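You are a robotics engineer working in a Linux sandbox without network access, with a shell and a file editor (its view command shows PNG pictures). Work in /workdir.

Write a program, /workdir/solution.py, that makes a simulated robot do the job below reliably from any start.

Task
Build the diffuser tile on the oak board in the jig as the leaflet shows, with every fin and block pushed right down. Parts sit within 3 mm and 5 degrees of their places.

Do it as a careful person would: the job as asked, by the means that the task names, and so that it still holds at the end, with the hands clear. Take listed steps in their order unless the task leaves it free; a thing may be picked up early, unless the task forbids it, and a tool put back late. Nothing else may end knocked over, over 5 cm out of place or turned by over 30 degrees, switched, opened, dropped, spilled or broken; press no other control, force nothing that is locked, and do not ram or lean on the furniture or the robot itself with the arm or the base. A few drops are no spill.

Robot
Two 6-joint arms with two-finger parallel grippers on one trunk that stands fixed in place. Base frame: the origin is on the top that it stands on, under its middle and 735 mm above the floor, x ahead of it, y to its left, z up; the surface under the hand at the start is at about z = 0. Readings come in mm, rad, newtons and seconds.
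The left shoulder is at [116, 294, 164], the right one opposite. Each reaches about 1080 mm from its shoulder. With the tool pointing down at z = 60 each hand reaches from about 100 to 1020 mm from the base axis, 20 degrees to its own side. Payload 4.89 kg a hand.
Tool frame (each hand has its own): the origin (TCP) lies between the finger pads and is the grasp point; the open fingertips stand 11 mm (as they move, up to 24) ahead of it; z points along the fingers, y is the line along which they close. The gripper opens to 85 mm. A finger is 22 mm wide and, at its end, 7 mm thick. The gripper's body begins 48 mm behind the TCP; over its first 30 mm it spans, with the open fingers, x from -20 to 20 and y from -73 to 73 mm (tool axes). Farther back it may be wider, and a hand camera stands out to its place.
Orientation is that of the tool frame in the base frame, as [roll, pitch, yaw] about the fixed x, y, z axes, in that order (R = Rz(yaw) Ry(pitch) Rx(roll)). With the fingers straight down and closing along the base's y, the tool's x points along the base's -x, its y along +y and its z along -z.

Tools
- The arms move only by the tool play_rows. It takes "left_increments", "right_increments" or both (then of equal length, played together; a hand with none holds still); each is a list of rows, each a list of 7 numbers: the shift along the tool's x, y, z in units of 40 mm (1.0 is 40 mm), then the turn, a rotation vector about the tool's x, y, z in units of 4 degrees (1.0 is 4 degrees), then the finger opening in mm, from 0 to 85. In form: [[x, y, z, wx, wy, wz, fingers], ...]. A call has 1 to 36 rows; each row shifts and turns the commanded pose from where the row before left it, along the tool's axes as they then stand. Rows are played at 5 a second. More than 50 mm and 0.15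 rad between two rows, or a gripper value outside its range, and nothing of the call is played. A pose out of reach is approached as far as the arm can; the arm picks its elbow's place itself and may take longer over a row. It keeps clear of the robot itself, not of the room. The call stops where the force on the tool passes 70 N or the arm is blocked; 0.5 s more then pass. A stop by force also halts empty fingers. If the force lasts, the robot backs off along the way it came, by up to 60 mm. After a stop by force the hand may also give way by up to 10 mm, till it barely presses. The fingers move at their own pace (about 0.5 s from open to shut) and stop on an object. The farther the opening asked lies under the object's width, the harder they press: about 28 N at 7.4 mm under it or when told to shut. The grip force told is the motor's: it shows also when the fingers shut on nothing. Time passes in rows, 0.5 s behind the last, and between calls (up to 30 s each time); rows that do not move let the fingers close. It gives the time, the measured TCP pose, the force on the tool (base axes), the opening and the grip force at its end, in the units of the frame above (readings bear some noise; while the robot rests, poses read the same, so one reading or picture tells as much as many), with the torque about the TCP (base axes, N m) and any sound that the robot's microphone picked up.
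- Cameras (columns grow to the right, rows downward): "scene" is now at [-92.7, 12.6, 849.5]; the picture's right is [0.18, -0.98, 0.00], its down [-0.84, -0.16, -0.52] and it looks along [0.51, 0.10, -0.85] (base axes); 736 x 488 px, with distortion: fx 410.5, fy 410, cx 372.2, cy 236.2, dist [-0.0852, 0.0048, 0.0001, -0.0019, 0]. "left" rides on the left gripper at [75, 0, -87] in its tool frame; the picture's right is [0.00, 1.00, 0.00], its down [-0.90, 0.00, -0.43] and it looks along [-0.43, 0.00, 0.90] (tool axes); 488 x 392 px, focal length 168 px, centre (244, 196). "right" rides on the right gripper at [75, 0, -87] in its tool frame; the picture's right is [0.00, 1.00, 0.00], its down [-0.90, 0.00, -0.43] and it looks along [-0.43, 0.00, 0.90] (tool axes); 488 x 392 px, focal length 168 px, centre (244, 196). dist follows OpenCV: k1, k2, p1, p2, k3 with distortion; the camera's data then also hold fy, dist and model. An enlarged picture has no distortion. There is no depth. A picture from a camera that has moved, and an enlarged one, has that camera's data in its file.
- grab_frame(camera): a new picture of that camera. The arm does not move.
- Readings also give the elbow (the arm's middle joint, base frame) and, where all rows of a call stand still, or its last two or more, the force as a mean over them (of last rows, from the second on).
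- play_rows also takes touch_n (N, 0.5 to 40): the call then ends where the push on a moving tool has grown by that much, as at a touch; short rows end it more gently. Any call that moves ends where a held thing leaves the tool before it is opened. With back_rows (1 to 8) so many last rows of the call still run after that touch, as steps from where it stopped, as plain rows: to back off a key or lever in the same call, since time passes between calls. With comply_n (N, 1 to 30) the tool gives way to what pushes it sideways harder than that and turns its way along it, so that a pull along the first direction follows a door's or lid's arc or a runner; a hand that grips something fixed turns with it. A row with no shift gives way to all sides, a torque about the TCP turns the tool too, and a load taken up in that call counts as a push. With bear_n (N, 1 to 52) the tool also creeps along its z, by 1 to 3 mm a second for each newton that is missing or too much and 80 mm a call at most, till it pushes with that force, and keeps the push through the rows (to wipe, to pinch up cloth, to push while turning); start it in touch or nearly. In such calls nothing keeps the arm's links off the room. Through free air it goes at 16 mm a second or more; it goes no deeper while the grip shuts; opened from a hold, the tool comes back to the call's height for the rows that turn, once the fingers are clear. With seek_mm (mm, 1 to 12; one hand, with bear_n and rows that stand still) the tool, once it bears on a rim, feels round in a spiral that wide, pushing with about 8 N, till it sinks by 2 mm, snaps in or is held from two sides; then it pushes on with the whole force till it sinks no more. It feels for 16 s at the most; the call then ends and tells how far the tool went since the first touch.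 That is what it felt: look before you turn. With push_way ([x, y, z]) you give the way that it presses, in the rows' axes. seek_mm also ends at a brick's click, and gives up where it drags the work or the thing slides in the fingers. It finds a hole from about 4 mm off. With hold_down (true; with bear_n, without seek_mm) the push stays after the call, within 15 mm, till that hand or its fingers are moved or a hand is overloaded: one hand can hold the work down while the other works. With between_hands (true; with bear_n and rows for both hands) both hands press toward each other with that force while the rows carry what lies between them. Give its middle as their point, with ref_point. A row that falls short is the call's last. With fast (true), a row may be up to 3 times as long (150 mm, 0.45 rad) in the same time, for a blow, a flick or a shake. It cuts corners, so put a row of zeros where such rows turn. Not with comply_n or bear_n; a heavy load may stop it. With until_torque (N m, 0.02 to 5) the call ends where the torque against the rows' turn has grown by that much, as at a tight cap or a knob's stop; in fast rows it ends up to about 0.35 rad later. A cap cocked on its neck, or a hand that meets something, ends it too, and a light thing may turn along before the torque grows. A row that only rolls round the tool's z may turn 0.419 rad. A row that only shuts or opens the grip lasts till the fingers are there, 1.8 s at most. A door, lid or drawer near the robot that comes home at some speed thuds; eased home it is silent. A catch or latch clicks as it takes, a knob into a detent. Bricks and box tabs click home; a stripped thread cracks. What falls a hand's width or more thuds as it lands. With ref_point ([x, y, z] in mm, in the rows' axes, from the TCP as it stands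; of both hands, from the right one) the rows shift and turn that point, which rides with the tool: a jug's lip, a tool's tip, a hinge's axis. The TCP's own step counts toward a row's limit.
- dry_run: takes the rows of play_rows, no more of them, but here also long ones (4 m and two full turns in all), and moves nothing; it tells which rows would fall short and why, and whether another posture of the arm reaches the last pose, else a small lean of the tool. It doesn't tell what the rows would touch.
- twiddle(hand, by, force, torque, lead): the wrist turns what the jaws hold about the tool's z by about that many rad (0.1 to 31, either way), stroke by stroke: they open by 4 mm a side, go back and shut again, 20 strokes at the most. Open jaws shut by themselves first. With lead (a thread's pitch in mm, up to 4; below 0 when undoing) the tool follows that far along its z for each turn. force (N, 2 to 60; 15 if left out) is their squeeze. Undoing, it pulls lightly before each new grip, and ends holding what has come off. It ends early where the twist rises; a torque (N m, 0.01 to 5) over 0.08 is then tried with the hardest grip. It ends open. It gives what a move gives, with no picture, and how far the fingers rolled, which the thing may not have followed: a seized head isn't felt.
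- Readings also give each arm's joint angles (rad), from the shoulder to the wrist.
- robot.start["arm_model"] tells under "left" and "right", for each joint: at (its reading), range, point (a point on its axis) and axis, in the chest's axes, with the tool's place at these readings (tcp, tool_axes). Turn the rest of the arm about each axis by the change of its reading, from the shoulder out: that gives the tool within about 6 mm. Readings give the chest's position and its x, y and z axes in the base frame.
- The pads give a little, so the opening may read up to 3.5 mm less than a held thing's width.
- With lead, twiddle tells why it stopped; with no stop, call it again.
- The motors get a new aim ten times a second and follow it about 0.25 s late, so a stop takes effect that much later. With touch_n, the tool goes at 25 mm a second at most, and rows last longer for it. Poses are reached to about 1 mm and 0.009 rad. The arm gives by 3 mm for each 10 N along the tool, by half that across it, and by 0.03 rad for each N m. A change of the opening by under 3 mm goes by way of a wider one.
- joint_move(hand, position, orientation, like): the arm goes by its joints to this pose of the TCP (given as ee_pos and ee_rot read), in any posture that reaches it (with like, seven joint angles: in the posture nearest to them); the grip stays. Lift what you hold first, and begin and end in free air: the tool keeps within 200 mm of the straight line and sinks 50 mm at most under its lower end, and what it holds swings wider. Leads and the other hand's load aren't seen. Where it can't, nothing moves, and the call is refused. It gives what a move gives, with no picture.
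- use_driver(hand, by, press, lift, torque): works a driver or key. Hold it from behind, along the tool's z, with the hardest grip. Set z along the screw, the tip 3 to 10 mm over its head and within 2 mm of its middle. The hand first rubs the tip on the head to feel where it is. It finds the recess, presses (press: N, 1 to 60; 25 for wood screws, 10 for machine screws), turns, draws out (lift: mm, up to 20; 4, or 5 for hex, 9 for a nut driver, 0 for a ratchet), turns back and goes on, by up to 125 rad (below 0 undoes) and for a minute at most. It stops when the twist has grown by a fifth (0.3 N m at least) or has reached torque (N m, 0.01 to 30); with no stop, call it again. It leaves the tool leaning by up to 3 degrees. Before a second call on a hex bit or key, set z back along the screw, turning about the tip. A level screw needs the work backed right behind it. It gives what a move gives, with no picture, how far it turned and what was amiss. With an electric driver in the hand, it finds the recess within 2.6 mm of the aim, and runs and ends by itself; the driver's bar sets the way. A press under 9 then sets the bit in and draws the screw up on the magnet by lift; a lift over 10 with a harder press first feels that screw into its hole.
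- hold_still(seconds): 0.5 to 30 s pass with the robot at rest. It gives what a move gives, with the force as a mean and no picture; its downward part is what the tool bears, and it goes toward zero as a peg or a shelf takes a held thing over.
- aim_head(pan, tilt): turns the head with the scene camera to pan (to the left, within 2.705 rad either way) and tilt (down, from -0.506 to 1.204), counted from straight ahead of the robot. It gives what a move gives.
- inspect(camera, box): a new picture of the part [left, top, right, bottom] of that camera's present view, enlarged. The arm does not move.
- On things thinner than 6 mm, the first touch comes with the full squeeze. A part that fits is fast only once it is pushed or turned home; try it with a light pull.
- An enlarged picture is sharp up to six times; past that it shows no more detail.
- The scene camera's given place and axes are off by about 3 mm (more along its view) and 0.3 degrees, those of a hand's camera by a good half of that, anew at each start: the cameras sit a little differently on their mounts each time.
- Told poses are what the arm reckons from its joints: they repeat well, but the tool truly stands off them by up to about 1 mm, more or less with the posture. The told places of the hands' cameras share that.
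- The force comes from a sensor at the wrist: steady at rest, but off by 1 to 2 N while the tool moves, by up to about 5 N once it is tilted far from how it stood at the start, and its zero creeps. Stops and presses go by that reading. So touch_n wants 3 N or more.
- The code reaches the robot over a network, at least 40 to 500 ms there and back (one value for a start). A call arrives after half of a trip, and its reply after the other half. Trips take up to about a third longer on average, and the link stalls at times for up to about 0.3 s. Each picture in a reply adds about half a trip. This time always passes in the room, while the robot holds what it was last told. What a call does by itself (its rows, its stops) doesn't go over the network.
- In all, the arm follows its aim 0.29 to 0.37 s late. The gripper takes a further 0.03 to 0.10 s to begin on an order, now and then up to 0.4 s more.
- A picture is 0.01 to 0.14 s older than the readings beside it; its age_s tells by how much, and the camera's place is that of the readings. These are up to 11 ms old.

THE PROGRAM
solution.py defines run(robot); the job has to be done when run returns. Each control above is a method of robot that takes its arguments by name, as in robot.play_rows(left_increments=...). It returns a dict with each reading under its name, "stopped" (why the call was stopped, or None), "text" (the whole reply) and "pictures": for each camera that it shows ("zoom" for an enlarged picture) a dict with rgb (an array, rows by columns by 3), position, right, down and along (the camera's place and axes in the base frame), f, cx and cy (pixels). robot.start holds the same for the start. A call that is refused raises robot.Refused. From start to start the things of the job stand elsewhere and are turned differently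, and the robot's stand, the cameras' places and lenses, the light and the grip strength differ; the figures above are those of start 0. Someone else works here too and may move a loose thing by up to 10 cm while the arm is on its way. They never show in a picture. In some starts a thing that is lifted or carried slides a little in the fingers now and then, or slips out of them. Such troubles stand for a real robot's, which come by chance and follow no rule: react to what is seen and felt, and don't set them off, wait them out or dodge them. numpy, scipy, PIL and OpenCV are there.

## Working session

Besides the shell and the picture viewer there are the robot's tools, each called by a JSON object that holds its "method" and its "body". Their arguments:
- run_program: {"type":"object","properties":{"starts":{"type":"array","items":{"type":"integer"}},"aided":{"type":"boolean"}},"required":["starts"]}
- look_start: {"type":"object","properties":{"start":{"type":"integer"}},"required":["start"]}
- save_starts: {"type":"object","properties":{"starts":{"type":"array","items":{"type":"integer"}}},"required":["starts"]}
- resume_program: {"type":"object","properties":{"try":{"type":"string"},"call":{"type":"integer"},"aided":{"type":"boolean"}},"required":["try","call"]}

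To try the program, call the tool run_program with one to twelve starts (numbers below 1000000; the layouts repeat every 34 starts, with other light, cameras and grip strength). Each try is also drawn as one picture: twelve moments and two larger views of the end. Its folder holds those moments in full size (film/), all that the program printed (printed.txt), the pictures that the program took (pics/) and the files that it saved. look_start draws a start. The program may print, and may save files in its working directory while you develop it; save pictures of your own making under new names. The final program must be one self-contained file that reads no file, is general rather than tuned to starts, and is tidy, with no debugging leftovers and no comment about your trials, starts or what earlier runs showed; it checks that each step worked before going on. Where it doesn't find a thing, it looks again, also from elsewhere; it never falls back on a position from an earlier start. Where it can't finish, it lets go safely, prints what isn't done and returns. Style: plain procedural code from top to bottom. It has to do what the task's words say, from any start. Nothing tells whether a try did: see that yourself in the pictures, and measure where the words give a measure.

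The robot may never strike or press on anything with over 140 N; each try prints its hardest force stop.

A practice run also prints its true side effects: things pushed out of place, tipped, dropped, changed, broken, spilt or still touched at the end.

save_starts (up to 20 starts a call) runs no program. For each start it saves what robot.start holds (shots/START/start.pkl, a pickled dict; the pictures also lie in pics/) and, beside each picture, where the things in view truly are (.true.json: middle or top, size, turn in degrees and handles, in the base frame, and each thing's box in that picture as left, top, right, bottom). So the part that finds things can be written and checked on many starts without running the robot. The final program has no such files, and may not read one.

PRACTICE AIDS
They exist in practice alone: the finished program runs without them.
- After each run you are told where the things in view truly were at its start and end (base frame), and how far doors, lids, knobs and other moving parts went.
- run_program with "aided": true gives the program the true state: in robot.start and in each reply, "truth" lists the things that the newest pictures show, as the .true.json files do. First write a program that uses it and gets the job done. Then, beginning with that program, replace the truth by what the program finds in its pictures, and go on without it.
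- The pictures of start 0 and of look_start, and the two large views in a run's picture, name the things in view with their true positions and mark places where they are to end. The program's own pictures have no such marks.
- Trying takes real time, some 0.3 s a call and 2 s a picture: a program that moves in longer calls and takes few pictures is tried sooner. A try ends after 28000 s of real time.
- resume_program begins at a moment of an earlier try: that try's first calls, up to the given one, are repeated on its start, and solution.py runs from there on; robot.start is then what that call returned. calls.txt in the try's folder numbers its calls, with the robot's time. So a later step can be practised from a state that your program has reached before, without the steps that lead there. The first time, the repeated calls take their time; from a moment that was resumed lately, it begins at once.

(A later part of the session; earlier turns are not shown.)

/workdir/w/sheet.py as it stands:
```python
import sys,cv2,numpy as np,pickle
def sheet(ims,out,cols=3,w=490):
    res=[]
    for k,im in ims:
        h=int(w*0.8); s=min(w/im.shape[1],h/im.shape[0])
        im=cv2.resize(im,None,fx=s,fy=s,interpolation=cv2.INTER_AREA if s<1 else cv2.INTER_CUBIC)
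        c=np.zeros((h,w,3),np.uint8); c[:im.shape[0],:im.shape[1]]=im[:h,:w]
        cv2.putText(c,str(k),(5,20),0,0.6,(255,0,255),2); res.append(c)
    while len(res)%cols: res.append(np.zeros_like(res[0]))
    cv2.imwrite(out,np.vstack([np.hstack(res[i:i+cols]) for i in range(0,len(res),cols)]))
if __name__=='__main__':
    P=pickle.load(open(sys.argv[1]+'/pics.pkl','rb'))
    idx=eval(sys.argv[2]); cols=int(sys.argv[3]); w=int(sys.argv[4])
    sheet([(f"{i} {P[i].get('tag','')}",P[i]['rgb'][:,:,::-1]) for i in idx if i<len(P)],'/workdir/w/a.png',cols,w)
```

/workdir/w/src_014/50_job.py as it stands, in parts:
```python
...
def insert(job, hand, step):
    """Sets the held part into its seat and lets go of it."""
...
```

{"method": "run_program", "body": {"starts": [228,229,230,231,232,233,234,235,236,237], "aided": false}}

```text
start 228: the program ran to its end; ended at 1413 s after 610 calls; force stops 0; side effects: none; picture: runs/044_start228/film.png
truly, at the start (base frame, mm): birch fin middle [745.0, 199.0, 29.0], turned -173.0 degrees; walnut fin middle [398.0, 49.0, 26.0], turned -97.0 degrees; birch fin middle [749.0, 164.0, 29.0], turned -173.0 degrees; walnut fin middle [363.0, 53.0, 26.0], turned -97.0 degrees; birch fin middle [754.0, 128.0, 29.0], turned -173.0 degrees; walnut fin middle [327.0, 58.0, 26.0], turned -97.0 degrees; birch fin middle [758.0, 92.0, 29.0], turned -173.0 degrees; walnut fin middle [291.0, 63.0, 26.0], turned -97.0 degrees; medium teal block middle [185.0, 63.0, 23.0], turned 83.0 degrees; short yellow block middle [904.0, 236.0, 13.0], turned -150.0 degrees; tall red block middle [104.0, 127.0, 32.0], turned -153.0 degrees; short yellow block middle [945.0, 6.0, 13.0], turned -167.0 degrees; tall red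 block middle [219.0, -29.0, 32.0], turned -170.0 degrees; medium teal block middle [112.0, 55.0, 23.0], turned -164.0 degrees; tall red block middle [928.0, 104.0, 32.0], turned -169.0 degrees; medium teal block middle [270.0, 240.0, 23.0], turned 151.0 degrees
truly, at the end (base frame, mm): birch fin middle [530.0, 145.0, 35.0], turned 180.0 degrees; walnut fin middle [601.0, 75.0, 38.0], turned -90.0 degrees; birch fin middle [530.0, 98.0, 35.0], turned -180.0 degrees; walnut fin middle [554.0, 75.0, 38.0], turned -90.0 degrees; birch fin middle [530.0, 51.0, 35.0], turned -180.0 degrees; walnut fin middle [460.0, 75.0, 38.0], turned -90.0 degrees; birch fin middle [530.0, 4.0, 35.0], turned -180.0 degrees; walnut fin middle [506.0, 75.0, 38.0], turned -90.0 degrees; medium teal block middle [577.0, 28.0, 41.0], turned 90.0 degrees; short yellow block middle [531.0, 28.0, 31.0], turned 180.0 degrees; tall red block middle [530.0, 74.0, 50.0], turned -90.0 degrees; short yellow block middle [483.0, 121.0, 31.0], turned -90.0 degrees; tall red block middle [483.0, 27.0, 50.0], turned -180.0 degrees; medium teal block middle [530.0, 121.0, 41.0], turned -90.0 degrees; tall red block middle [578.0, 122.0, 50.0], turned -90.0 degrees; medium teal block middle [483.0, 74.0, 41.0], turned 180.0 degrees
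walnut fin 3: the walnut part slipped out of the fingers
walnut fin 3: stopped in row 2 (left hand): the held thing left the tool; the commanded pose is now the measured one
walnut fin 3: the fingers did not close on the walnut part
walnut fin 3: the fingers did not close on the walnut part
walnut fin 3: the fingers did not close on the walnut part
walnut fin 3: the fingers did not close on the walnut part
walnut fin 3: the fingers did not close on the walnut part
walnut fin 3: the fingers did not close on the walnut part
walnut fin 3: the fingers did not close on the walnut part
walnut fin 4: the walnut part slipped out of the fingers
walnut fin 4: the walnut part slipped out of the fingers
The tile is built.

start 229: the program ran to its end; ended at 742 s after 377 calls; force stops 0; side effects: none; picture: runs/044_start229/film.png
truly, at the start (base frame, mm): birch fin middle [231.0, -241.0, 29.0], turned -16.0 degrees; walnut fin middle [616.0, -293.0, 26.0], turned 101.0 degrees; birch fin middle [241.0, -206.0, 29.0], turned -16.0 degrees; walnut fin middle [652.0, -286.0, 26.0], turned 101.0 degrees; birch fin middle [251.0, -172.0, 29.0], turned -16.0 degrees; walnut fin middle [687.0, -278.0, 26.0], turned 101.0 degrees; birch fin middle [261.0, -137.0, 29.0], turned -16.0 degrees; walnut fin middle [722.0, -271.0, 26.0], turned 101.0 degrees; medium teal block middle [699.0, -114.0, 23.0], turned -21.0 degrees; short yellow block middle [88.0, -294.0, 13.0], turned -6.0 degrees; tall red block middle [867.0, -214.0, 32.0], turned 18.0 degrees; short yellow block middle [69.0, -117.0, 13.0], turned -13.0 degrees; tall red block middle [776.0, -122.0, 32.0], turned 18.0 degrees; medium teal block middle [862.0, -134.0, 23.0], turned 46.0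 degrees; tall red block middle [92.0, -202.0, 32.0], turned -24.0 degrees; medium teal block middle [800.0, -270.0, 23.0], turned -9.0 degrees
truly, at the end (base frame, mm): birch fin middle [470.0, -245.0, 35.0], turned 0.0 degrees; walnut fin middle [400.0, -175.0, 38.0], turned 90.0 degrees; birch fin middle [470.0, -198.0, 35.0], turned 0.0 degrees; walnut fin middle [447.0, -175.0, 38.0], turned 90.0 degrees; birch fin middle [470.0, -151.0, 35.0], turned 0.0 degrees; walnut fin middle [494.0, -175.0, 38.0], turned 90.0 degrees; birch fin middle [470.0, -104.0, 35.0], turned 0.0 degrees; walnut fin middle [541.0, -175.0, 38.0], turned 90.0 degrees; medium teal block middle [424.0, -127.0, 41.0], turned -90.0 degrees; short yellow block middle [517.0, -222.0, 31.0], turned 0.0 degrees; tall red block middle [424.0, -221.0, 50.0], turned 0.0 degrees; short yellow block middle [424.0, -175.0, 31.0], turned 0.0 degrees; tall red block middle [470.0, -175.0, 50.0], turned 0.0 degrees; medium teal block middle [471.0, -221.0, 41.0], turned 90.0 degrees; tall red block middle [517.0, -128.0, 50.0], turned 90.0 degrees; medium teal block middle [517.0, -175.0, 41.0], turned 0.0 degrees
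The tile is built.

start 230: the program ran to its end; ended at 828 s after 394 calls; force stops 0; side effects: none; picture: runs/044_start230/film.png
truly, at the start (base frame, mm): birch fin middle [733.0, 217.0, 29.0], turned -165.0 degrees; walnut fin middle [385.0, 180.0, 26.0], turned -110.0 degrees; birch fin middle [743.0, 182.0, 29.0], turned -165.0 degrees; walnut fin middle [351.0, 192.0, 26.0], turned -110.0 degrees; birch fin middle [752.0, 147.0, 29.0], turned -165.0 degrees; walnut fin middle [317.0, 205.0, 26.0], turned -110.0 degrees; birch fin middle [761.0, 112.0, 29.0], turned -165.0 degrees; walnut fin middle [284.0, 217.0, 26.0], turned -110.0 degrees; medium teal block middle [292.0, -8.0, 23.0], turned 154.0 degrees; short yellow block middle [911.0, 183.0, 13.0], turned -171.0 degrees; tall red block middle [85.0, 84.0, 32.0], turned -155.0 degrees; short yellow block middle [863.0, 7.0, 13.0], turned 142.0 degrees; tall red block middle [213.0, -4.0, 32.0], turned -146.0 degrees; medium teal block middle [142.0, 8.0, 23.0], turned 169.0 degrees; tall red block middle [990.0, 167.0, 32.0], turned 141.0 degrees; medium teal block middle [204.0, 268.0, 23.0], turned 61.0 degrees
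truly, at the end (base frame, mm): birch fin middle [530.0, 146.0, 35.0], turned -180.0 degrees; walnut fin middle [506.0, 75.0, 38.0], turned -90.0 degrees; birch fin middle [530.0, 98.0, 35.0], turned -180.0 degrees; walnut fin middle [459.0, 75.0, 38.0], turned -90.0 degrees; birch fin middle [530.0, 51.0, 35.0], turned -180.0 degrees; walnut fin middle [601.0, 75.0, 38.0], turned -90.0 degrees; birch fin middle [530.0, 4.0, 35.0], turned -180.0 degrees; walnut fin middle [554.0, 75.0, 38.0], turned -90.0 degrees; medium teal block middle [577.0, 28.0, 41.0], turned -180.0 degrees; short yellow block middle [531.0, 28.0, 31.0], turned 90.0 degrees; tall red block middle [529.0, 74.0, 50.0], turned 180.0 degrees; short yellow block middle [482.0, 122.0, 31.0], turned 90.0 degrees; tall red block middle [483.0, 28.0, 50.0], turned -180.0 degrees; medium teal block middle [483.0, 74.0, 41.0], turned -90.0 degrees; tall red block middle [577.0, 123.0, 50.0], turned 90.0 degrees; medium teal block middle [530.0, 122.0, 41.0], turned 0.0 degrees
The tile is built.

start 231: the program ran to its end; ended at 852 s after 404 calls; force stops 0; side effects: none; picture: runs/044_start231/film.png
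truly, at the start (base frame, mm): birch fin middle [774.0, 197.0, 29.0], turned -167.0 degrees; walnut fin middle [371.0, 165.0, 26.0], turned -96.0 degrees; birch fin middle [782.0, 162.0, 29.0], turned -167.0 degrees; walnut fin middle [335.0, 169.0, 26.0], turned -96.0 degrees; birch fin middle [790.0, 127.0, 29.0], turned -167.0 degrees; walnut fin middle [300.0, 173.0, 26.0], turned -96.0 degrees; birch fin middle [798.0, 92.0, 29.0], turned -167.0 degrees; walnut fin middle [264.0, 176.0, 26.0], turned -96.0 degrees; medium teal block middle [191.0, 76.0, 23.0], turned -152.0 degrees; short yellow block middle [933.0, 154.0, 13.0], turned -173.0 degrees; tall red block middle [98.0, 196.0, 32.0], turned 175.0 degrees; short yellow block middle [934.0, -70.0, 13.0], turned 175.0 degrees; tall red block middle [273.0, -3.0, 32.0], turned -146.0 degrees; medium teal block middle [115.0, 124.0, 23.0], turned -141.0 degrees; tall red block middle [1045.0, -37.0, 32.0], turned -56.0 degrees; medium teal block middle [191.0, 160.0, 23.0], turned 171.0 degrees
truly, at the end (base frame, mm): birch fin middle [530.0, 51.0, 35.0], turned -180.0 degrees; walnut fin middle [601.0, 75.0, 38.0], turned -90.0 degrees; birch fin middle [531.0, 145.0, 35.0], turned -180.0 degrees; walnut fin middle [554.0, 75.0, 38.0], turned -90.0 degrees; birch fin middle [530.0, 98.0, 35.0], turned -180.0 degrees; walnut fin middle [507.0, 75.0, 38.0], turned -90.0 degrees; birch fin middle [530.0, 4.0, 35.0], turned -180.0 degrees; walnut fin middle [460.0, 75.0, 38.0], turned -90.0 degrees; medium teal block middle [483.0, 75.0, 41.0], turned -90.0 degrees; short yellow block middle [530.0, 28.0, 31.0], turned 180.0 degrees; tall red block middle [530.0, 75.0, 50.0], turned 90.0 degrees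; short yellow block middle [484.0, 122.0, 31.0], turned 180.0 degrees; tall red block middle [483.0, 27.0, 50.0], turned -180.0 degrees; medium teal block middle [530.0, 122.0, 41.0], turned -90.0 degrees; tall red block middle [578.0, 121.0, 50.0], turned -90.0 degrees; medium teal block middle [577.0, 28.0, 41.0], turned 180.0 degrees
The tile is built.

start 232: the program ran to its end; ended at 731 s after 380 calls; force stops 0; side effects: none; picture: runs/044_start232/film.png
truly, at the start (base frame, mm): birch fin middle [724.0, 254.0, 29.0], turned -147.0 degrees; walnut fin middle [365.0, 32.0, 26.0], turned -90.0 degrees; birch fin middle [743.0, 224.0, 29.0], turned -147.0 degrees; walnut fin middle [329.0, 32.0, 26.0], turned -90.0 degrees; birch fin middle [763.0, 193.0, 29.0], turned -147.0 degrees; walnut fin middle [293.0, 32.0, 26.0], turned -90.0 degrees; birch fin middle [782.0, 163.0, 29.0], turned -147.0 degrees; walnut fin middle [257.0, 32.0, 26.0], turned -90.0 degrees; medium teal block middle [192.0, 97.0, 23.0], turned -166.0 degrees; short yellow block middle [896.0, 232.0, 13.0], turned 162.0 degrees; tall red block middle [75.0, 113.0, 32.0], turned 177.0 degrees; short yellow block middle [846.0, -11.0, 13.0], turned -176.0 degrees; tall red block middle [198.0, -19.0, 32.0], turned -154.0 degrees; medium teal block middle [103.0, 38.0, 23.0], turned -173.0 degrees; tall red block middle [972.0, 20.0, 32.0], turned -148.0 degrees; medium teal block middle [180.0, 239.0, 23.0], turned 163.0 degrees
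truly, at the end (base frame, mm): birch fin middle [531.0, 98.0, 35.0], turned -180.0 degrees; walnut fin middle [601.0, 75.0, 38.0], turned -90.0 degrees; birch fin middle [530.0, 145.0, 35.0], turned -180.0 degrees; walnut fin middle [554.0, 75.0, 38.0], turned -90.0 degrees; birch fin middle [530.0, 4.0, 35.0], turned -180.0 degrees; walnut fin middle [507.0, 75.0, 38.0], turned -90.0 degrees; birch fin middle [530.0, 51.0, 35.0], turned -180.0 degrees; walnut fin middle [460.0, 75.0, 38.0], turned -90.0 degrees; medium teal block middle [577.0, 28.0, 41.0], turned 180.0 degrees; short yellow block middle [530.0, 27.0, 31.0], turned -180.0 degrees; tall red block middle [531.0, 75.0, 50.0], turned -180.0 degrees; short yellow block middle [578.0, 75.0, 31.0], turned 180.0 degrees; tall red block middle [484.0, 28.0, 50.0], turned -180.0 degrees; medium teal block middle [483.0, 75.0, 41.0], turned -90.0 degrees; tall red block middle [578.0, 122.0, 50.0], turned -180.0 degrees; medium teal block middle [530.0, 122.0, 41.0], turned 90.0 degrees
The tile is built.

start 233: the program ran to its end; ended at 791 s after 417 calls; force stops 0; side effects: none; picture: runs/044_start233/film.png
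truly, at the start (base frame, mm): birch fin middle [774.0, 185.0, 29.0], turned -180.0 degrees; walnut fin middle [357.0, 128.0, 26.0], turned -91.0 degrees; birch fin middle [774.0, 149.0, 29.0], turned -180.0 degrees; walnut fin middle [321.0, 128.0, 26.0], turned -91.0 degrees; birch fin middle [774.0, 113.0, 29.0], turned -180.0 degrees; walnut fin middle [285.0, 129.0, 26.0], turned -91.0 degrees; birch fin middle [775.0, 77.0, 29.0], turned -180.0 degrees; walnut fin middle [249.0, 129.0, 26.0], turned -91.0 degrees; medium teal block middle [173.0, 91.0, 23.0], turned 159.0 degrees; short yellow block middle [888.0, 300.0, 13.0], turned -143.0 degrees; short yellow block middle [898.0, 12.0, 13.0], turned 180.0 degrees; tall red block middle [195.0, 9.0, 32.0], turned -95.0 degrees; medium teal block middle [101.0, 50.0, 23.0], turned -51.0 degrees; tall red block middle [968.0, 90.0, 32.0], turned 81.0 degrees; medium teal block middle [179.0, 178.0, 23.0], turned 146.0 degrees; short yellow block middle [281.0, 386.0, 13.0], turned 26.0 degrees
truly, at the end (base frame, mm): birch fin middle [530.0, 146.0, 35.0], turned 180.0 degrees; walnut fin middle [601.0, 75.0, 38.0], turned -90.0 degrees; birch fin middle [530.0, 98.0, 35.0], turned 180.0 degrees; walnut fin middle [553.0, 75.0, 38.0], turned -90.0 degrees; birch fin middle [530.0, 51.0, 35.0], turned 180.0 degrees; walnut fin middle [507.0, 75.0, 38.0], turned -90.0 degrees; birch fin middle [530.0, 4.0, 35.0], turned 180.0 degrees; walnut fin middle [460.0, 75.0, 38.0], turned -90.0 degrees; medium teal block middle [483.0, 75.0, 41.0], turned -90.0 degrees; short yellow block middle [530.0, 28.0, 31.0], turned -180.0 degrees; tall red block middle [530.0, 75.0, 50.0], turned -90.0 degrees; short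 yellow block middle [483.0, 122.0, 31.0], turned 90.0 degrees; tall red block middle [483.0, 28.0, 50.0], turned -90.0 degrees; medium teal block middle [530.0, 122.0, 41.0], turned 0.0 degrees; tall red block middle [577.0, 122.0, 50.0], turned 0.0 degrees; medium teal block middle [577.0, 28.0, 41.0], turned -180.0 degrees
teal block of the front row: the teal part slipped out of the fingers
red block of the front row: the red part slipped out of the fingers
The tile is built.

start 234: the program ran to its end; ended at 834 s after 406 calls; force stops 0; side effects: none; picture: runs/044_start234/film.png
truly, at the start (base frame, mm): birch fin middle [784.0, 225.0, 29.0], turned 164.0 degrees; walnut fin middle [370.0, 65.0, 26.0], turned -76.0 degrees; birch fin middle [774.0, 190.0, 29.0], turned 164.0 degrees; walnut fin middle [335.0, 57.0, 26.0], turned -76.0 degrees; birch fin middle [764.0, 156.0, 29.0], turned 164.0 degrees; walnut fin middle [300.0, 48.0, 26.0], turned -76.0 degrees; birch fin middle [754.0, 121.0, 29.0], turned 164.0 degrees; walnut fin middle [265.0, 40.0, 26.0], turned -76.0 degrees; medium teal block middle [197.0, 101.0, 23.0], turned 168.0 degrees; short yellow block middle [913.0, 235.0, 13.0], turned 174.0 degrees; tall red block middle [130.0, 108.0, 32.0], turned -168.0 degrees; short yellow block middle [906.0, -9.0, 13.0], turned -153.0 degrees; tall red block middle [180.0, -14.0, 32.0], turned 173.0 degrees; medium teal block middle [85.0, -9.0, 23.0], turned 171.0 degrees; tall red block middle [929.0, 82.0, 32.0], turned -153.0 degrees; medium teal block middle [240.0, 263.0, 23.0], turned -51.0 degrees
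truly, at the end (base frame, mm): birch fin middle [530.0, 4.0, 35.0], turned 0.0 degrees; walnut fin middle [601.0, 75.0, 38.0], turned -90.0 degrees; birch fin middle [530.0, 145.0, 35.0], turned -180.0 degrees; walnut fin middle [554.0, 75.0, 38.0], turned -90.0 degrees; birch fin middle [530.0, 99.0, 35.0], turned -180.0 degrees; walnut fin middle [507.0, 75.0, 38.0], turned -90.0 degrees; birch fin middle [530.0, 51.0, 35.0], turned -180.0 degrees; walnut fin middle [460.0, 75.0, 38.0], turned -90.0 degrees; medium teal block middle [577.0, 28.0, 41.0], turned -90.0 degrees; short yellow block middle [530.0, 28.0, 31.0], turned -180.0 degrees; tall red block middle [530.0, 75.0, 50.0], turned -180.0 degrees; short yellow block middle [483.0, 122.0, 31.0], turned -90.0 degrees; tall red block middle [483.0, 28.0, 50.0], turned -180.0 degrees; medium teal block middle [530.0, 122.0, 41.0], turned -90.0 degrees; tall red block middle [577.0, 122.0, 50.0], turned -90.0 degrees; medium teal block middle [483.0, 75.0, 41.0], turned 0.0 degrees
yellow block of the front row: the yellow part slipped out of the fingers
yellow block of the front row: stopped in row 1 (left hand): the held thing left the tool; the commanded pose is now the measured one
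red block of the front row: the red part slipped out of the fingers
The tile is built.

start 235: the program ran to its end; ended at 1067 s after 456 calls; force stops 0; side effects: none; picture: runs/044_start235/film.png
truly, at the start (base frame, mm): birch fin middle [827.0, 73.0, 29.0], turned 162.0 degrees; walnut fin middle [433.0, 193.0, 26.0], turned -105.0 degrees; birch fin middle [816.0, 38.0, 29.0], turned 162.0 degrees; walnut fin middle [398.0, 202.0, 26.0], turned -105.0 degrees; birch fin middle [804.0, 4.0, 29.0], turned 162.0 degrees; walnut fin middle [363.0, 211.0, 26.0], turned -105.0 degrees; birch fin middle [793.0, -30.0, 29.0], turned 162.0 degrees; walnut fin middle [329.0, 221.0, 26.0], turned -105.0 degrees; medium teal block middle [213.0, 103.0, 23.0], turned 174.0 degrees; short yellow block middle [918.0, 151.0, 13.0], turned 172.0 degrees; tall red block middle [306.0, 48.0, 32.0], turned 167.0 degrees; short yellow block middle [937.0, -58.0, 13.0], turned 154.0 degrees; tall red block middle [256.0, -16.0, 32.0], turned 98.0 degrees; medium teal block middle [173.0, 27.0, 23.0], turned -161.0 degrees; tall red block middle [997.0, 80.0, 32.0], turned 90.0 degrees; medium teal block middle [252.0, 234.0, 23.0], turned 164.0 degrees
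truly, at the end (base frame, mm): birch fin middle [580.0, 146.0, 35.0], turned -180.0 degrees; walnut fin middle [557.0, 75.0, 38.0], turned -90.0 degrees; birch fin middle [580.0, 98.0, 35.0], turned -180.0 degrees; walnut fin middle [510.0, 75.0, 38.0], turned -90.0 degrees; birch fin middle [580.0, 51.0, 35.0], turned -180.0 degrees; walnut fin middle [651.0, 75.0, 38.0], turned -90.0 degrees; birch fin middle [580.0, 4.0, 35.0], turned -180.0 degrees; walnut fin middle [603.0, 75.0, 38.0], turned -90.0 degrees; medium teal block middle [627.0, 27.0, 41.0], turned 90.0 degrees; short yellow block middle [580.0, 28.0, 31.0], turned -180.0 degrees; tall red block middle [534.0, 27.0, 50.0], turned 90.0 degrees; short yellow block middle [533.0, 122.0, 31.0], turned 90.0 degrees; tall red block middle [580.0, 75.0, 50.0], turned 90.0 degrees; medium teal block middle [533.0, 74.0, 41.0], turned -90.0 degrees; tall red block middle [626.0, 123.0, 50.0], turned 0.0 degrees; medium teal block middle [580.0, 122.0, 41.0], turned -180.0 degrees
teal block of the back row: the teal block of the back row caught on the rim
teal block of the back row: the teal part slipped out of the fingers
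red block of the back row: the red part slipped out of the fingers
teal block of the front row: the teal part slipped out of the fingers
The tile is built.

start 236: the program ran to its end; ended at 785 s after 399 calls; force stops 0; side effects: none; picture: runs/044_start236/film.png
truly, at the start (base frame, mm): birch fin middle [784.0, 229.0, 29.0], turned 157.0 degrees; walnut fin middle [396.0, 141.0, 26.0], turned -89.0 degrees; birch fin middle [770.0, 195.0, 29.0], turned 157.0 degrees; walnut fin middle [360.0, 140.0, 26.0], turned -89.0 degrees; birch fin middle [756.0, 162.0, 29.0], turned 157.0 degrees; walnut fin middle [324.0, 139.0, 26.0], turned -89.0 degrees; birch fin middle [742.0, 129.0, 29.0], turned 157.0 degrees; walnut fin middle [288.0, 138.0, 26.0], turned -89.0 degrees; medium teal block middle [282.0, -28.0, 23.0], turned 179.0 degrees; short yellow block middle [921.0, 123.0, 13.0], turned 158.0 degrees; tall red block middle [86.0, 104.0, 32.0], turned -175.0 degrees; short yellow block middle [897.0, -22.0, 13.0], turned 164.0 degrees; tall red block middle [182.0, -9.0, 32.0], turned -163.0 degrees; medium teal block middle [93.0, -14.0, 23.0], turned -92.0 degrees; tall red block middle [774.0, 46.0, 32.0], turned 139.0 degrees; medium teal block middle [335.0, 285.0, 23.0], turned 43.0 degrees
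truly, at the end (base frame, mm): birch fin middle [530.0, 145.0, 35.0], turned -180.0 degrees; walnut fin middle [601.0, 75.0, 38.0], turned -90.0 degrees; birch fin middle [530.0, 98.0, 35.0], turned -180.0 degrees; walnut fin middle [554.0, 75.0, 38.0], turned -90.0 degrees; birch fin middle [530.0, 4.0, 35.0], turned 0.0 degrees; walnut fin middle [506.0, 75.0, 38.0], turned -90.0 degrees; birch fin middle [530.0, 51.0, 35.0], turned -180.0 degrees; walnut fin middle [460.0, 75.0, 38.0], turned -90.0 degrees; medium teal block middle [577.0, 28.0, 41.0], turned -180.0 degrees; short yellow block middle [483.0, 122.0, 31.0], turned 90.0 degrees; tall red block middle [578.0, 121.0, 50.0], turned -90.0 degrees; short yellow block middle [578.0, 74.0, 31.0], turned 90.0 degrees; tall red block middle [530.0, 75.0, 50.0], turned -180.0 degrees; medium teal block middle [530.0, 121.0, 41.0], turned 1.0 degrees; tall red block middle [483.0, 27.0, 50.0], turned 90.0 degrees; medium teal block middle [483.0, 75.0, 41.0], turned 0.0 degrees
teal block of the middle row: the fingers did not close on the teal part
The tile is built.

start 237: the program ran to its end; ended at 755 s after 388 calls; force stops 0; side effects: none; picture: runs/044_start237/film.png
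truly, at the start (base frame, mm): birch fin middle [810.0, 95.0, 29.0], turned 170.0 degrees; walnut fin middle [444.0, 112.0, 26.0], turned -87.0 degrees; birch fin middle [803.0, 59.0, 29.0], turned 170.0 degrees; walnut fin middle [408.0, 110.0, 26.0], turned -87.0 degrees; birch fin middle [797.0, 24.0, 29.0], turned 170.0 degrees; walnut fin middle [372.0, 108.0, 26.0], turned -87.0 degrees; birch fin middle [791.0, -12.0, 29.0], turned 170.0 degrees; walnut fin middle [336.0, 106.0, 26.0], turned -87.0 degrees; medium teal block middle [252.0, 130.0, 23.0], turned -141.0 degrees; short yellow block middle [998.0, 170.0, 13.0], turned -174.0 degrees; tall red block middle [137.0, 135.0, 32.0], turned -180.0 degrees; short yellow block middle [947.0, 3.0, 13.0], turned -167.0 degrees; tall red block middle [227.0, 57.0, 32.0], turned -142.0 degrees; medium teal block middle [244.0, -15.0, 23.0], turned 137.0 degrees; tall red block middle [1062.0, 89.0, 32.0], turned 126.0 degrees; medium teal block middle [289.0, 300.0, 23.0], turned -141.0 degrees
truly, at the end (base frame, mm): birch fin middle [580.0, 145.0, 35.0], turned -180.0 degrees; walnut fin middle [651.0, 75.0, 38.0], turned -90.0 degrees; birch fin middle [580.0, 98.0, 35.0], turned -180.0 degrees; walnut fin middle [603.0, 75.0, 38.0], turned -90.0 degrees; birch fin middle [580.0, 51.0, 35.0], turned 180.0 degrees; walnut fin middle [557.0, 75.0, 38.0], turned -90.0 degrees; birch fin middle [580.0, 4.0, 35.0], turned 180.0 degrees; walnut fin middle [510.0, 75.0, 38.0], turned -90.0 degrees; medium teal block middle [626.0, 28.0, 41.0], turned -90.0 degrees; short yellow block middle [533.0, 122.0, 31.0], turned 90.0 degrees; tall red block middle [580.0, 74.0, 50.0], turned 180.0 degrees; short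 yellow block middle [628.0, 75.0, 31.0], turned 90.0 degrees; tall red block middle [533.0, 27.0, 50.0], turned -90.0 degrees; medium teal block middle [533.0, 74.0, 41.0], turned 180.0 degrees; tall red block middle [627.0, 122.0, 50.0], turned 90.0 degrees; medium teal block middle [580.0, 122.0, 41.0], turned 180.0 degrees
The tile is built.
```

```bash
cd /workdir && python3 - <<'E'
import cv2,glob,numpy as np
fs=sorted(glob.glob('runs/04[34]_start*/film.png'))
im=cv2.imread(fs[0]); print(im.shape,len(fs))
E
cp runs/044_start228/film.png w/a.png; sed -n 1,30p runs/044_start228/printed.txt
```

```text
(1000, 1280, 3) 22
walnut fin 3: the walnut part slipped out of the fingers
walnut fin 3: stopped in row 2 (left hand): the held thing left the tool; the commanded pose is now the measured one
walnut fin 3: the fingers did not close on the walnut part
walnut fin 3: the fingers did not close on the walnut part
walnut fin 3: the fingers did not close on the walnut part
walnut fin 3: the fingers did not close on the walnut part
walnut fin 3: the fingers did not close on the walnut part
walnut fin 3: the fingers did not close on the walnut part
walnut fin 3: the fingers did not close on the walnut part
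walnut fin 4: the walnut part slipped out of the fingers
walnut fin 4: the walnut part slipped out of the fingers
The tile is built.
```

View /workdir/runs/044_start228/film.png

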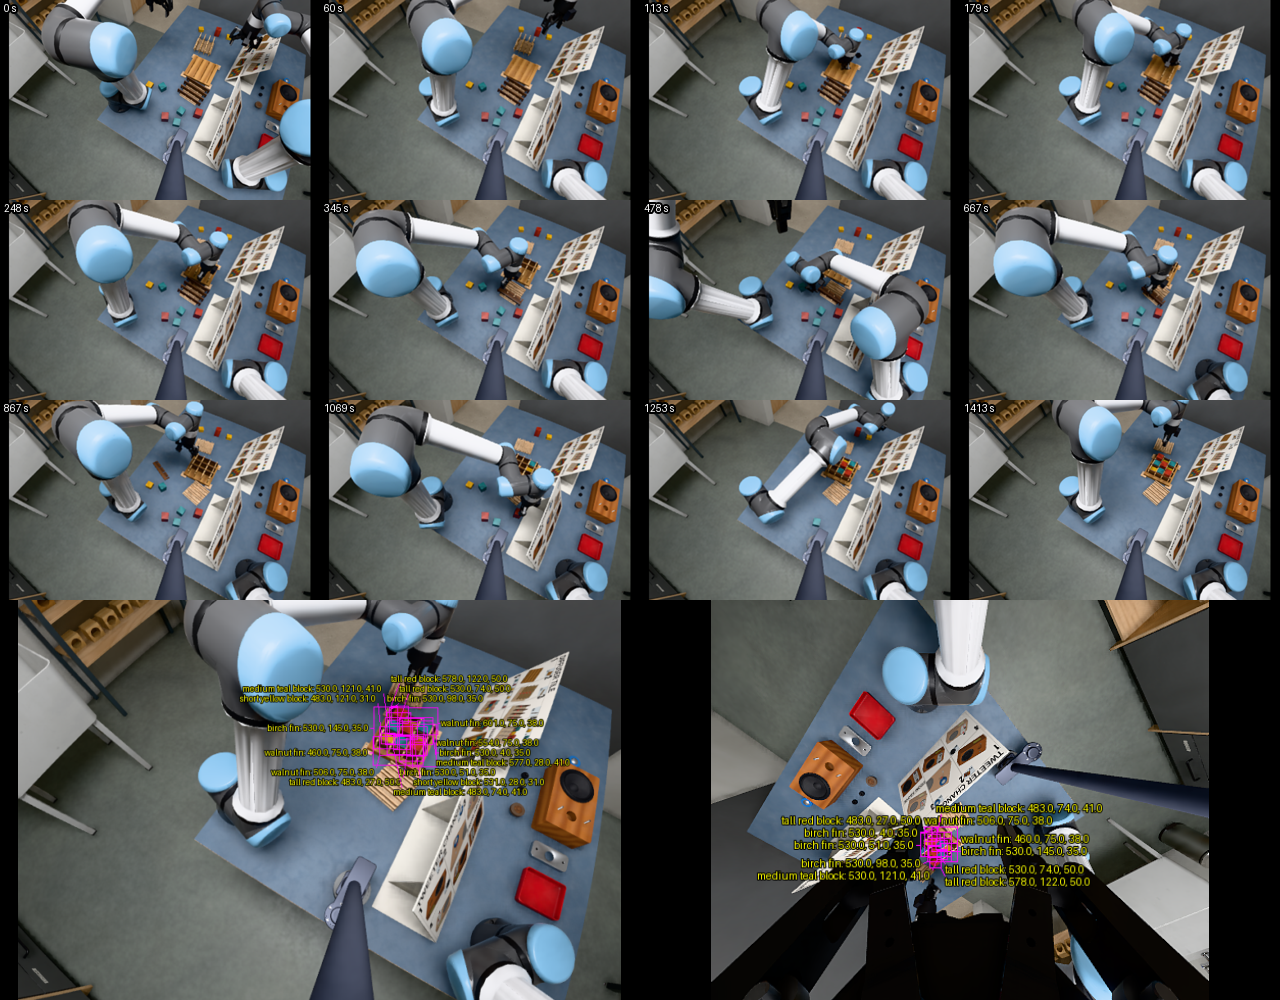

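```bash
cd /workdir && python3 - <<'E'
import cv2,glob,numpy as np,sys
sys.path.insert(0,'w')
from sheet import sheet
ims=[]
for d in sorted(glob.glob('runs/04[34]_start*')):
    f=glob.glob(d+'/film/11_*.png')[0]
    im=cv2.imread(f)
    hsv=cv2.cvtColor(im,cv2.COLOR_BGR2HSV)
    teal=((hsv[...,0]>75)&(hsv[...,0]<98)&(hsv[...,1]>130)&(hsv[...,2]>60)).astype(np.float32)
    red=(((hsv[...,0]<6)|(hsv[...,0]>172))&(hsv[...,1]>130)&(hsv[...,2]>70)).astype(np.float32)
    s=np.minimum(cv2.blur(teal,(41,41)),cv2.blur(red,(41,41)))
    y,x=np.unravel_index(s.argmax(),s.shape)
    p=cv2.copyMakeBorder(im,60,60,60,60,cv2.BORDER_CONSTANT)
    ims.append((d[-3:],p[y+60-40:y+60+40,x+60-50:x+60+50]))
sheet(ims,'w/a.png',5,330)
E
```

```text
(no output)
```

View /workdir/w/a.png

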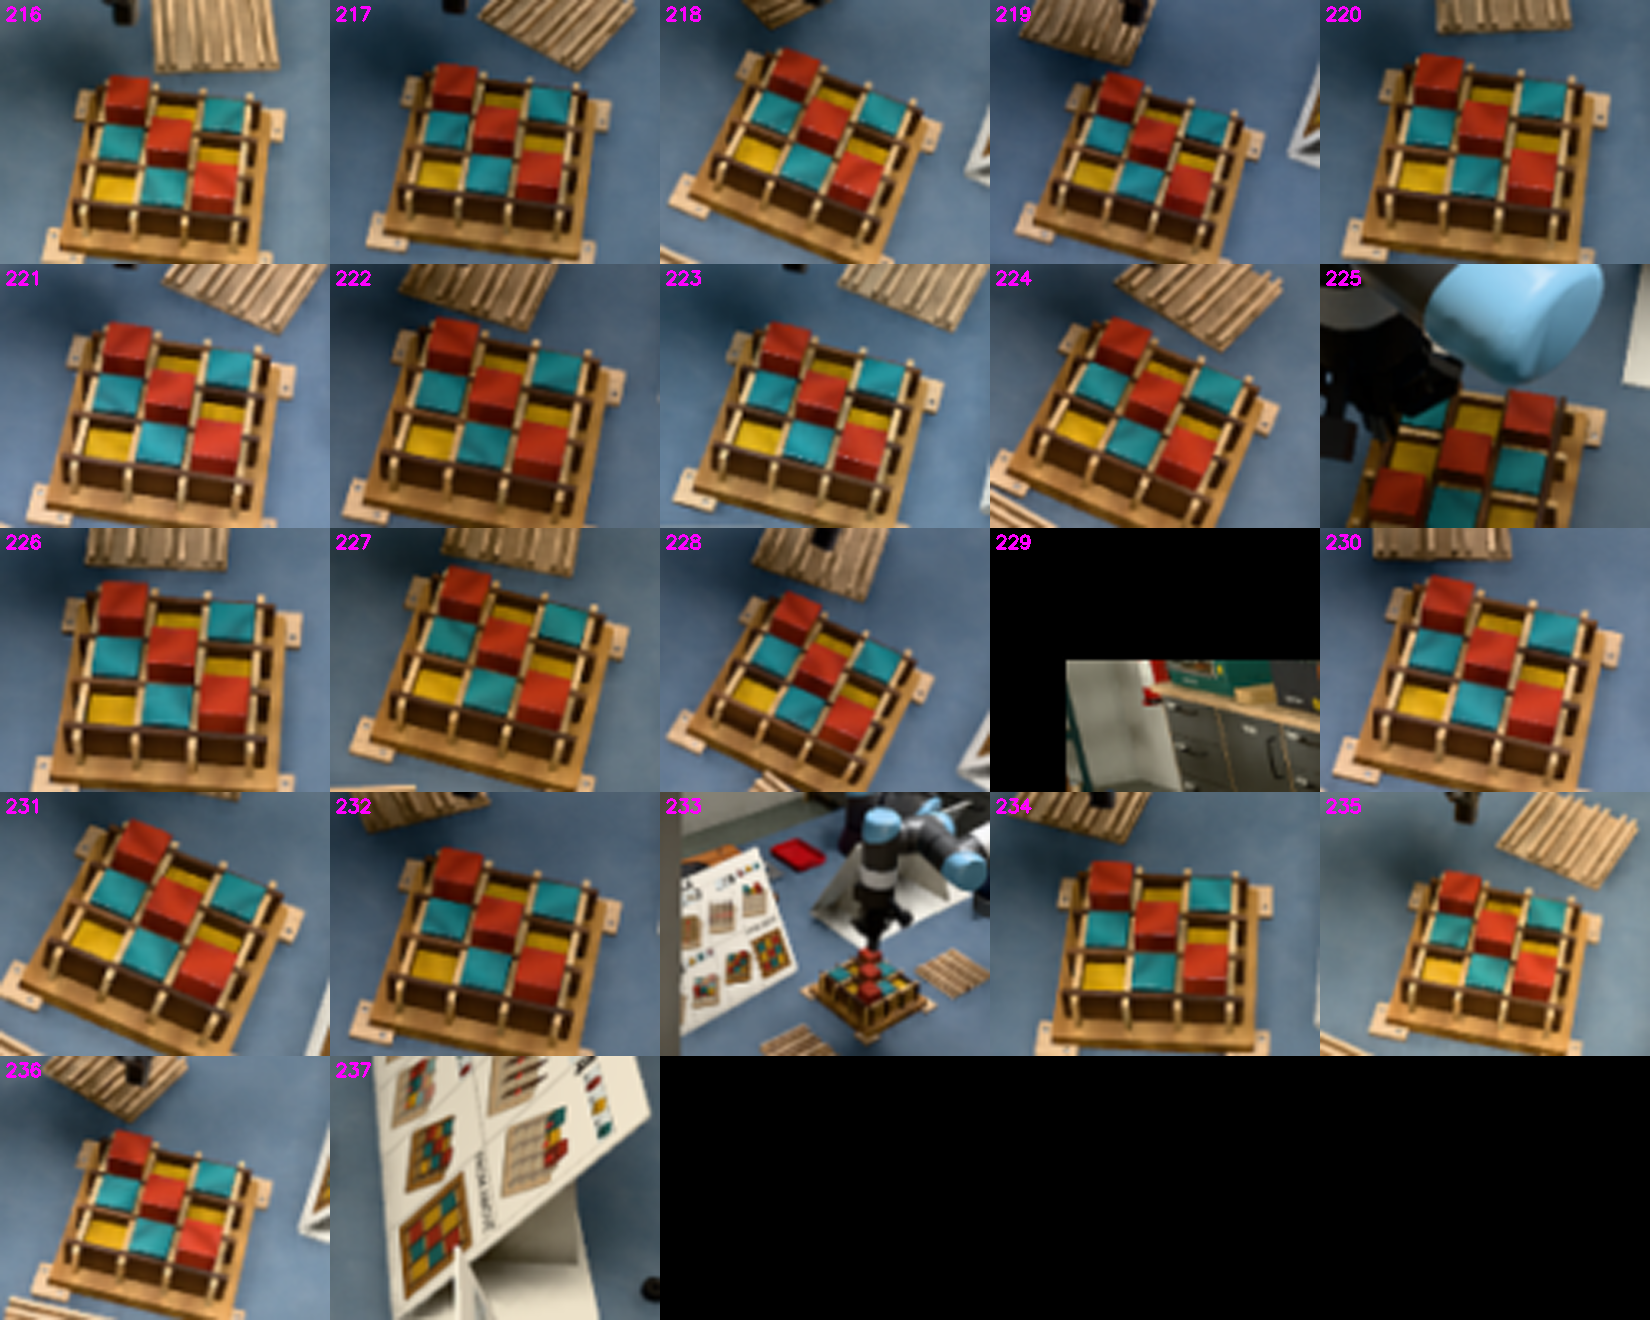

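```bash
cd /workdir && python3 - <<'E'
import cv2,glob,numpy as np,sys
sys.path.insert(0,'w')
from sheet import sheet
ims=[]
for n in (229,233,237):
    d=f'runs/044_start{n}'
    ims.append((n,cv2.imread(glob.glob(d+'/film/11_*.png')[0])))
    f=cv2.imread(d+'/film.png')
    ims.append((n,f[600:,:640])); ims.append((n,f[600:,640:]))
sheet(ims,'w/a.png',3,640)
E
```

```text
(no output)
```

View /workdir/w/a.png

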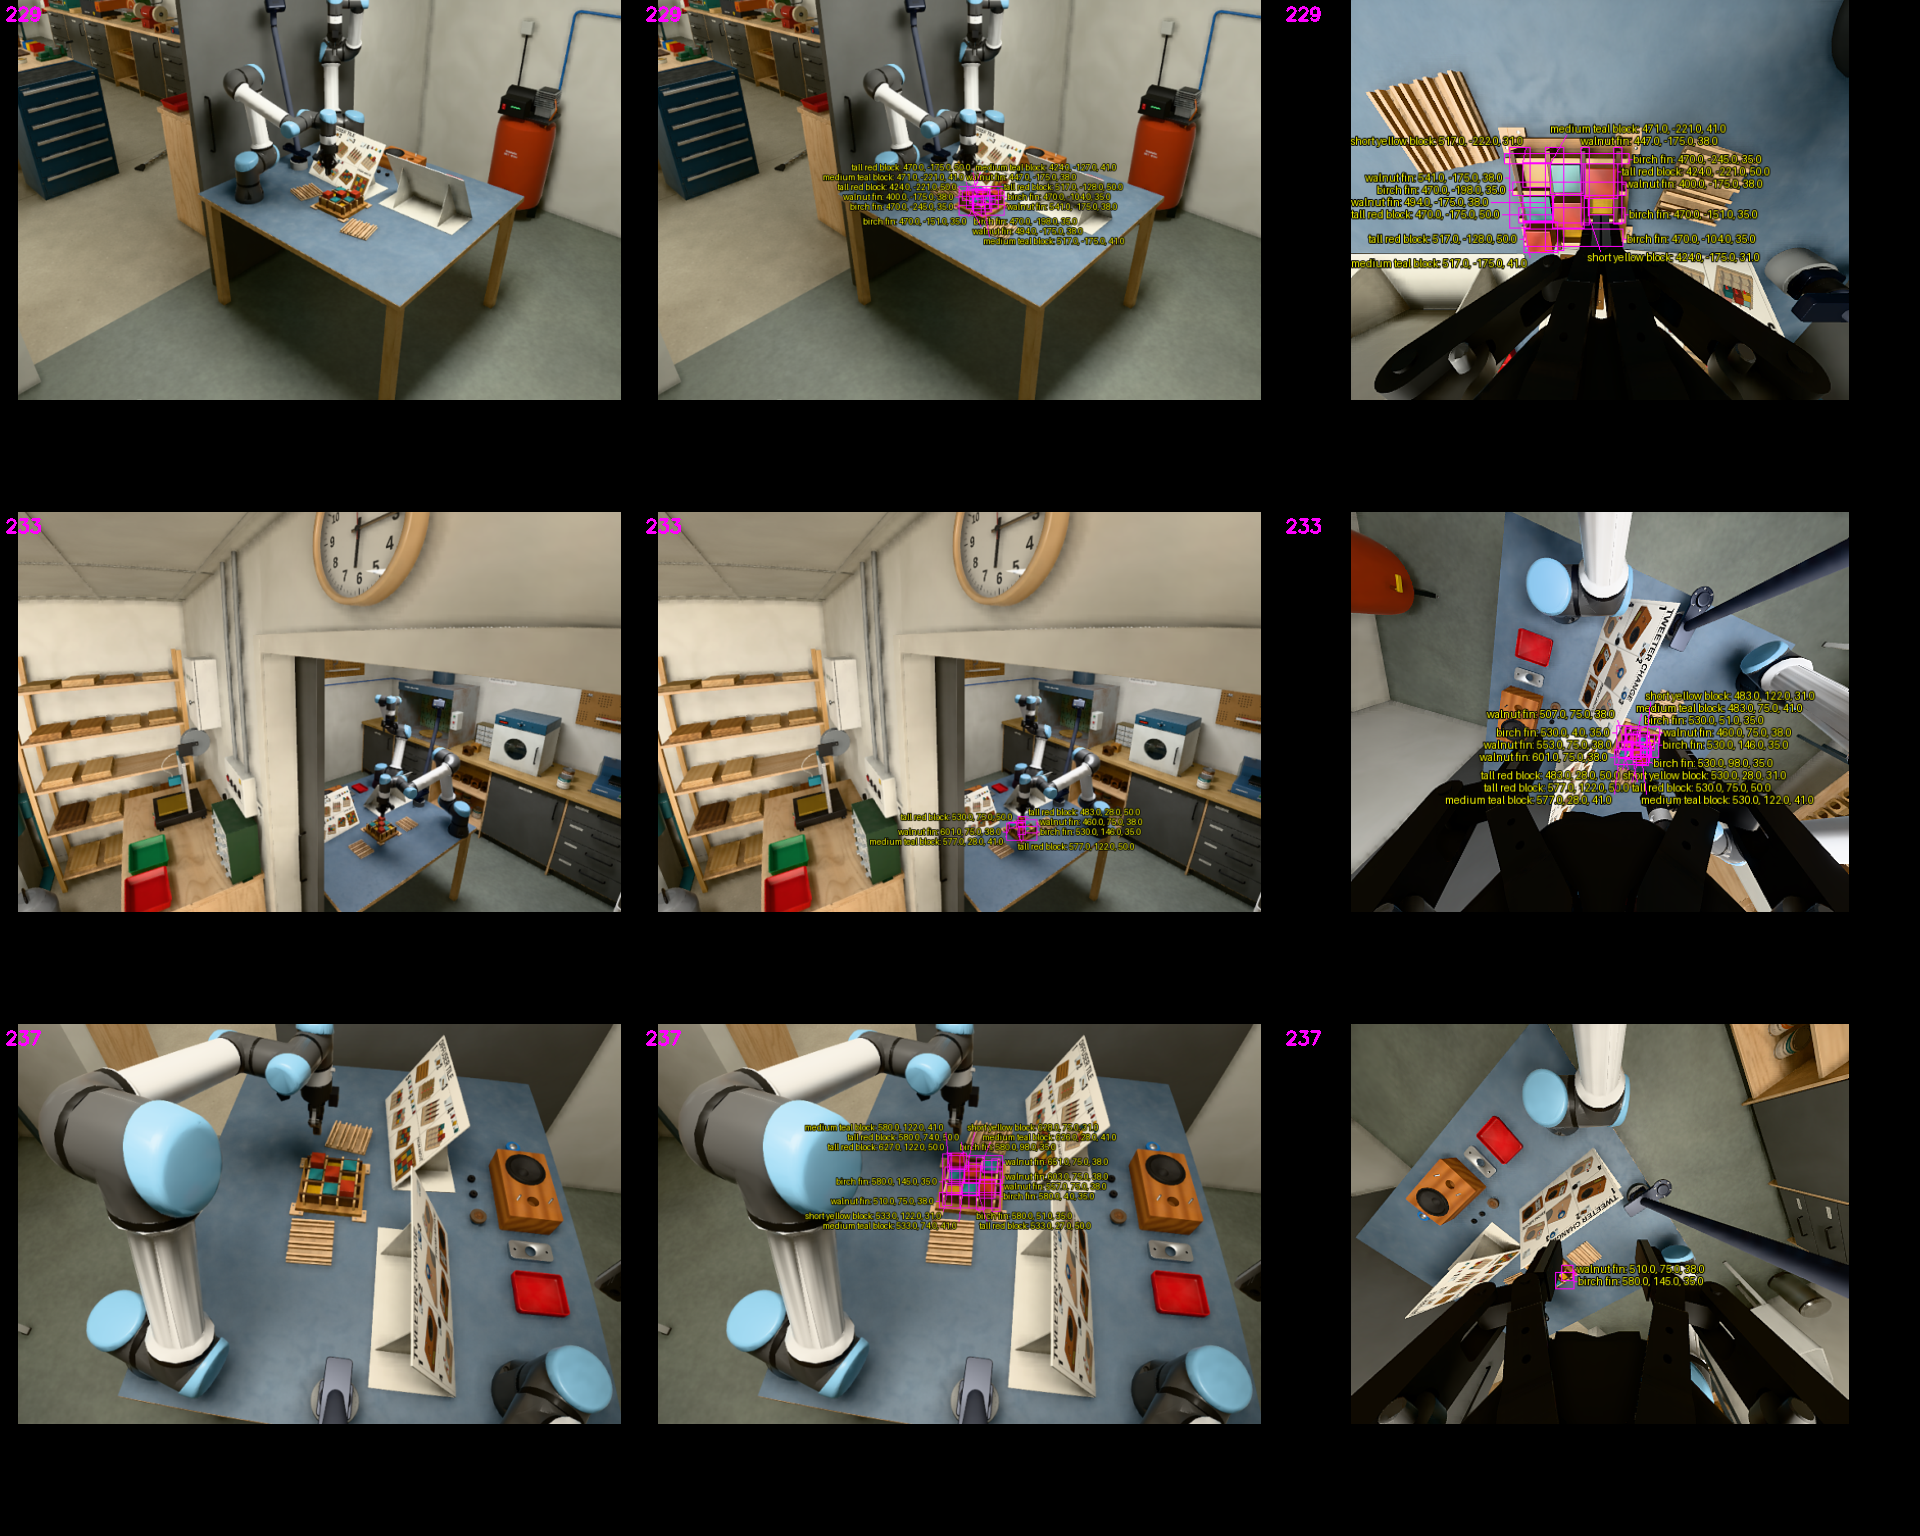

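```bash
cd /workdir && grep -n "did not close" solution.py; grep -n "^def " solution.py | sed -n 60,140p; cat runs/043_start220/printed.txt
```

```text
1256:        raise Setback(f"the fingers did not close on the {part.kind} part")
628:def go(job, hand, goal, also=()):
635:def look_from(job, hand, tool, window):
645:def look_at(job, point, favourite, height=400, aside=(0, 0), window=None):
668:def find_fixtures(job, views):
694:def brightness(views, points):
703:def find_blocks(job, views, middle, extent, gaps):
721:def fit_block(view, kind, guess):
744:def find_fin(view, kind, guess):
767:def on_table(job, pose):
773:def search_table(job, views):
782:def survey(job):
793:def calibrate(job, hand, height):
826:def middle_of(part):
830:def block_marks(half):
840:def fin_marks(half, up):
857:def marks_on(kind):
869:def unexplained(job, view, kind, part=None):
880:def evidence(job, view, part):
898:def height_map(job, part, middle, rack):
914:def pose_scores(views, marks, turns, middles, heights, supports):
941:def resting_poses(part, marks, supports, count, chance):
958:def fit_part(job, views, part):
992:def levelled(part):
1008:def locate(job, part):
1028:def look_for(job, kind):
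1062:def stands_well(part):
1066:def on_board(job, part):
1072:def lies_flat(part):
1076:def stances(part, tips):
1089:def grip_on(size, pitch=0, offset=0):
1096:def backed(tool, by):
1102:def grasps_of(hand, part, tips, varied):
1126:def grasp_plans(job, hand, part, tips=UPRIGHT, varied=False):
1147:def onward_plans(job, part, pose):
1159:def room_around(things, points):
1166:def resting_place(job, hold):
1187:def choose_grasp(job, parts):
1204:def look_closely(job, plan):
1229:def just_seen(job, plan):
1235:def grasp(job, plan):
1263:def let_go(job, hand, spare):
1269:def set_down(job, hand, rest):
1285:def hand_over(job, giver):
1316:def drag_plans(job, part):
1341:def make_room(job, part):
1355:def free_hands(job):
1370:def push(job, hand, goal, force):
1381:def press(job, hand, top, force):
1390:def rub(job, hand, along):
1396:def jiggle(job, hand, proud):
1413:def seat_tools(job, hand, step, part=None):
1426:def go_over_seat(job, hand, step, part):
1435:def insert_fin(job, hand, step):
1449:def insert_block(job, hand, step):
1466:def press_firmly(job, hand, kind, top):
1481:def press_home(job, hand, step, part):
1495:def in_seat(job, part, step):
1505:def carry_out(job, step, plan):
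1524:def work_toward(job, step):
1548:def do_step(job, step):
1570:def build_steps():
1582:def choose_builders(job, steps):
1594:def finish(job):
1606:def run(robot):
birch fin 1: the birch part slipped out of the fingers
birch fin 1: stopped in row 1 (left hand): the held thing left the tool; the commanded pose is now the measured one
birch fin 3: the fingers did not close on the birch part
birch fin 3: the fingers did not close on the birch part
birch fin 3: the fingers did not close on the birch part
birch fin 3: the fingers did not close on the birch part
birch fin 3: the fingers did not close on the birch part
birch fin 3: the fingers did not close on the birch part
yellow block of the front row: the fingers did not close on the yellow part
red block of the front row: the red part slipped out of the fingers
The tile is built.
```

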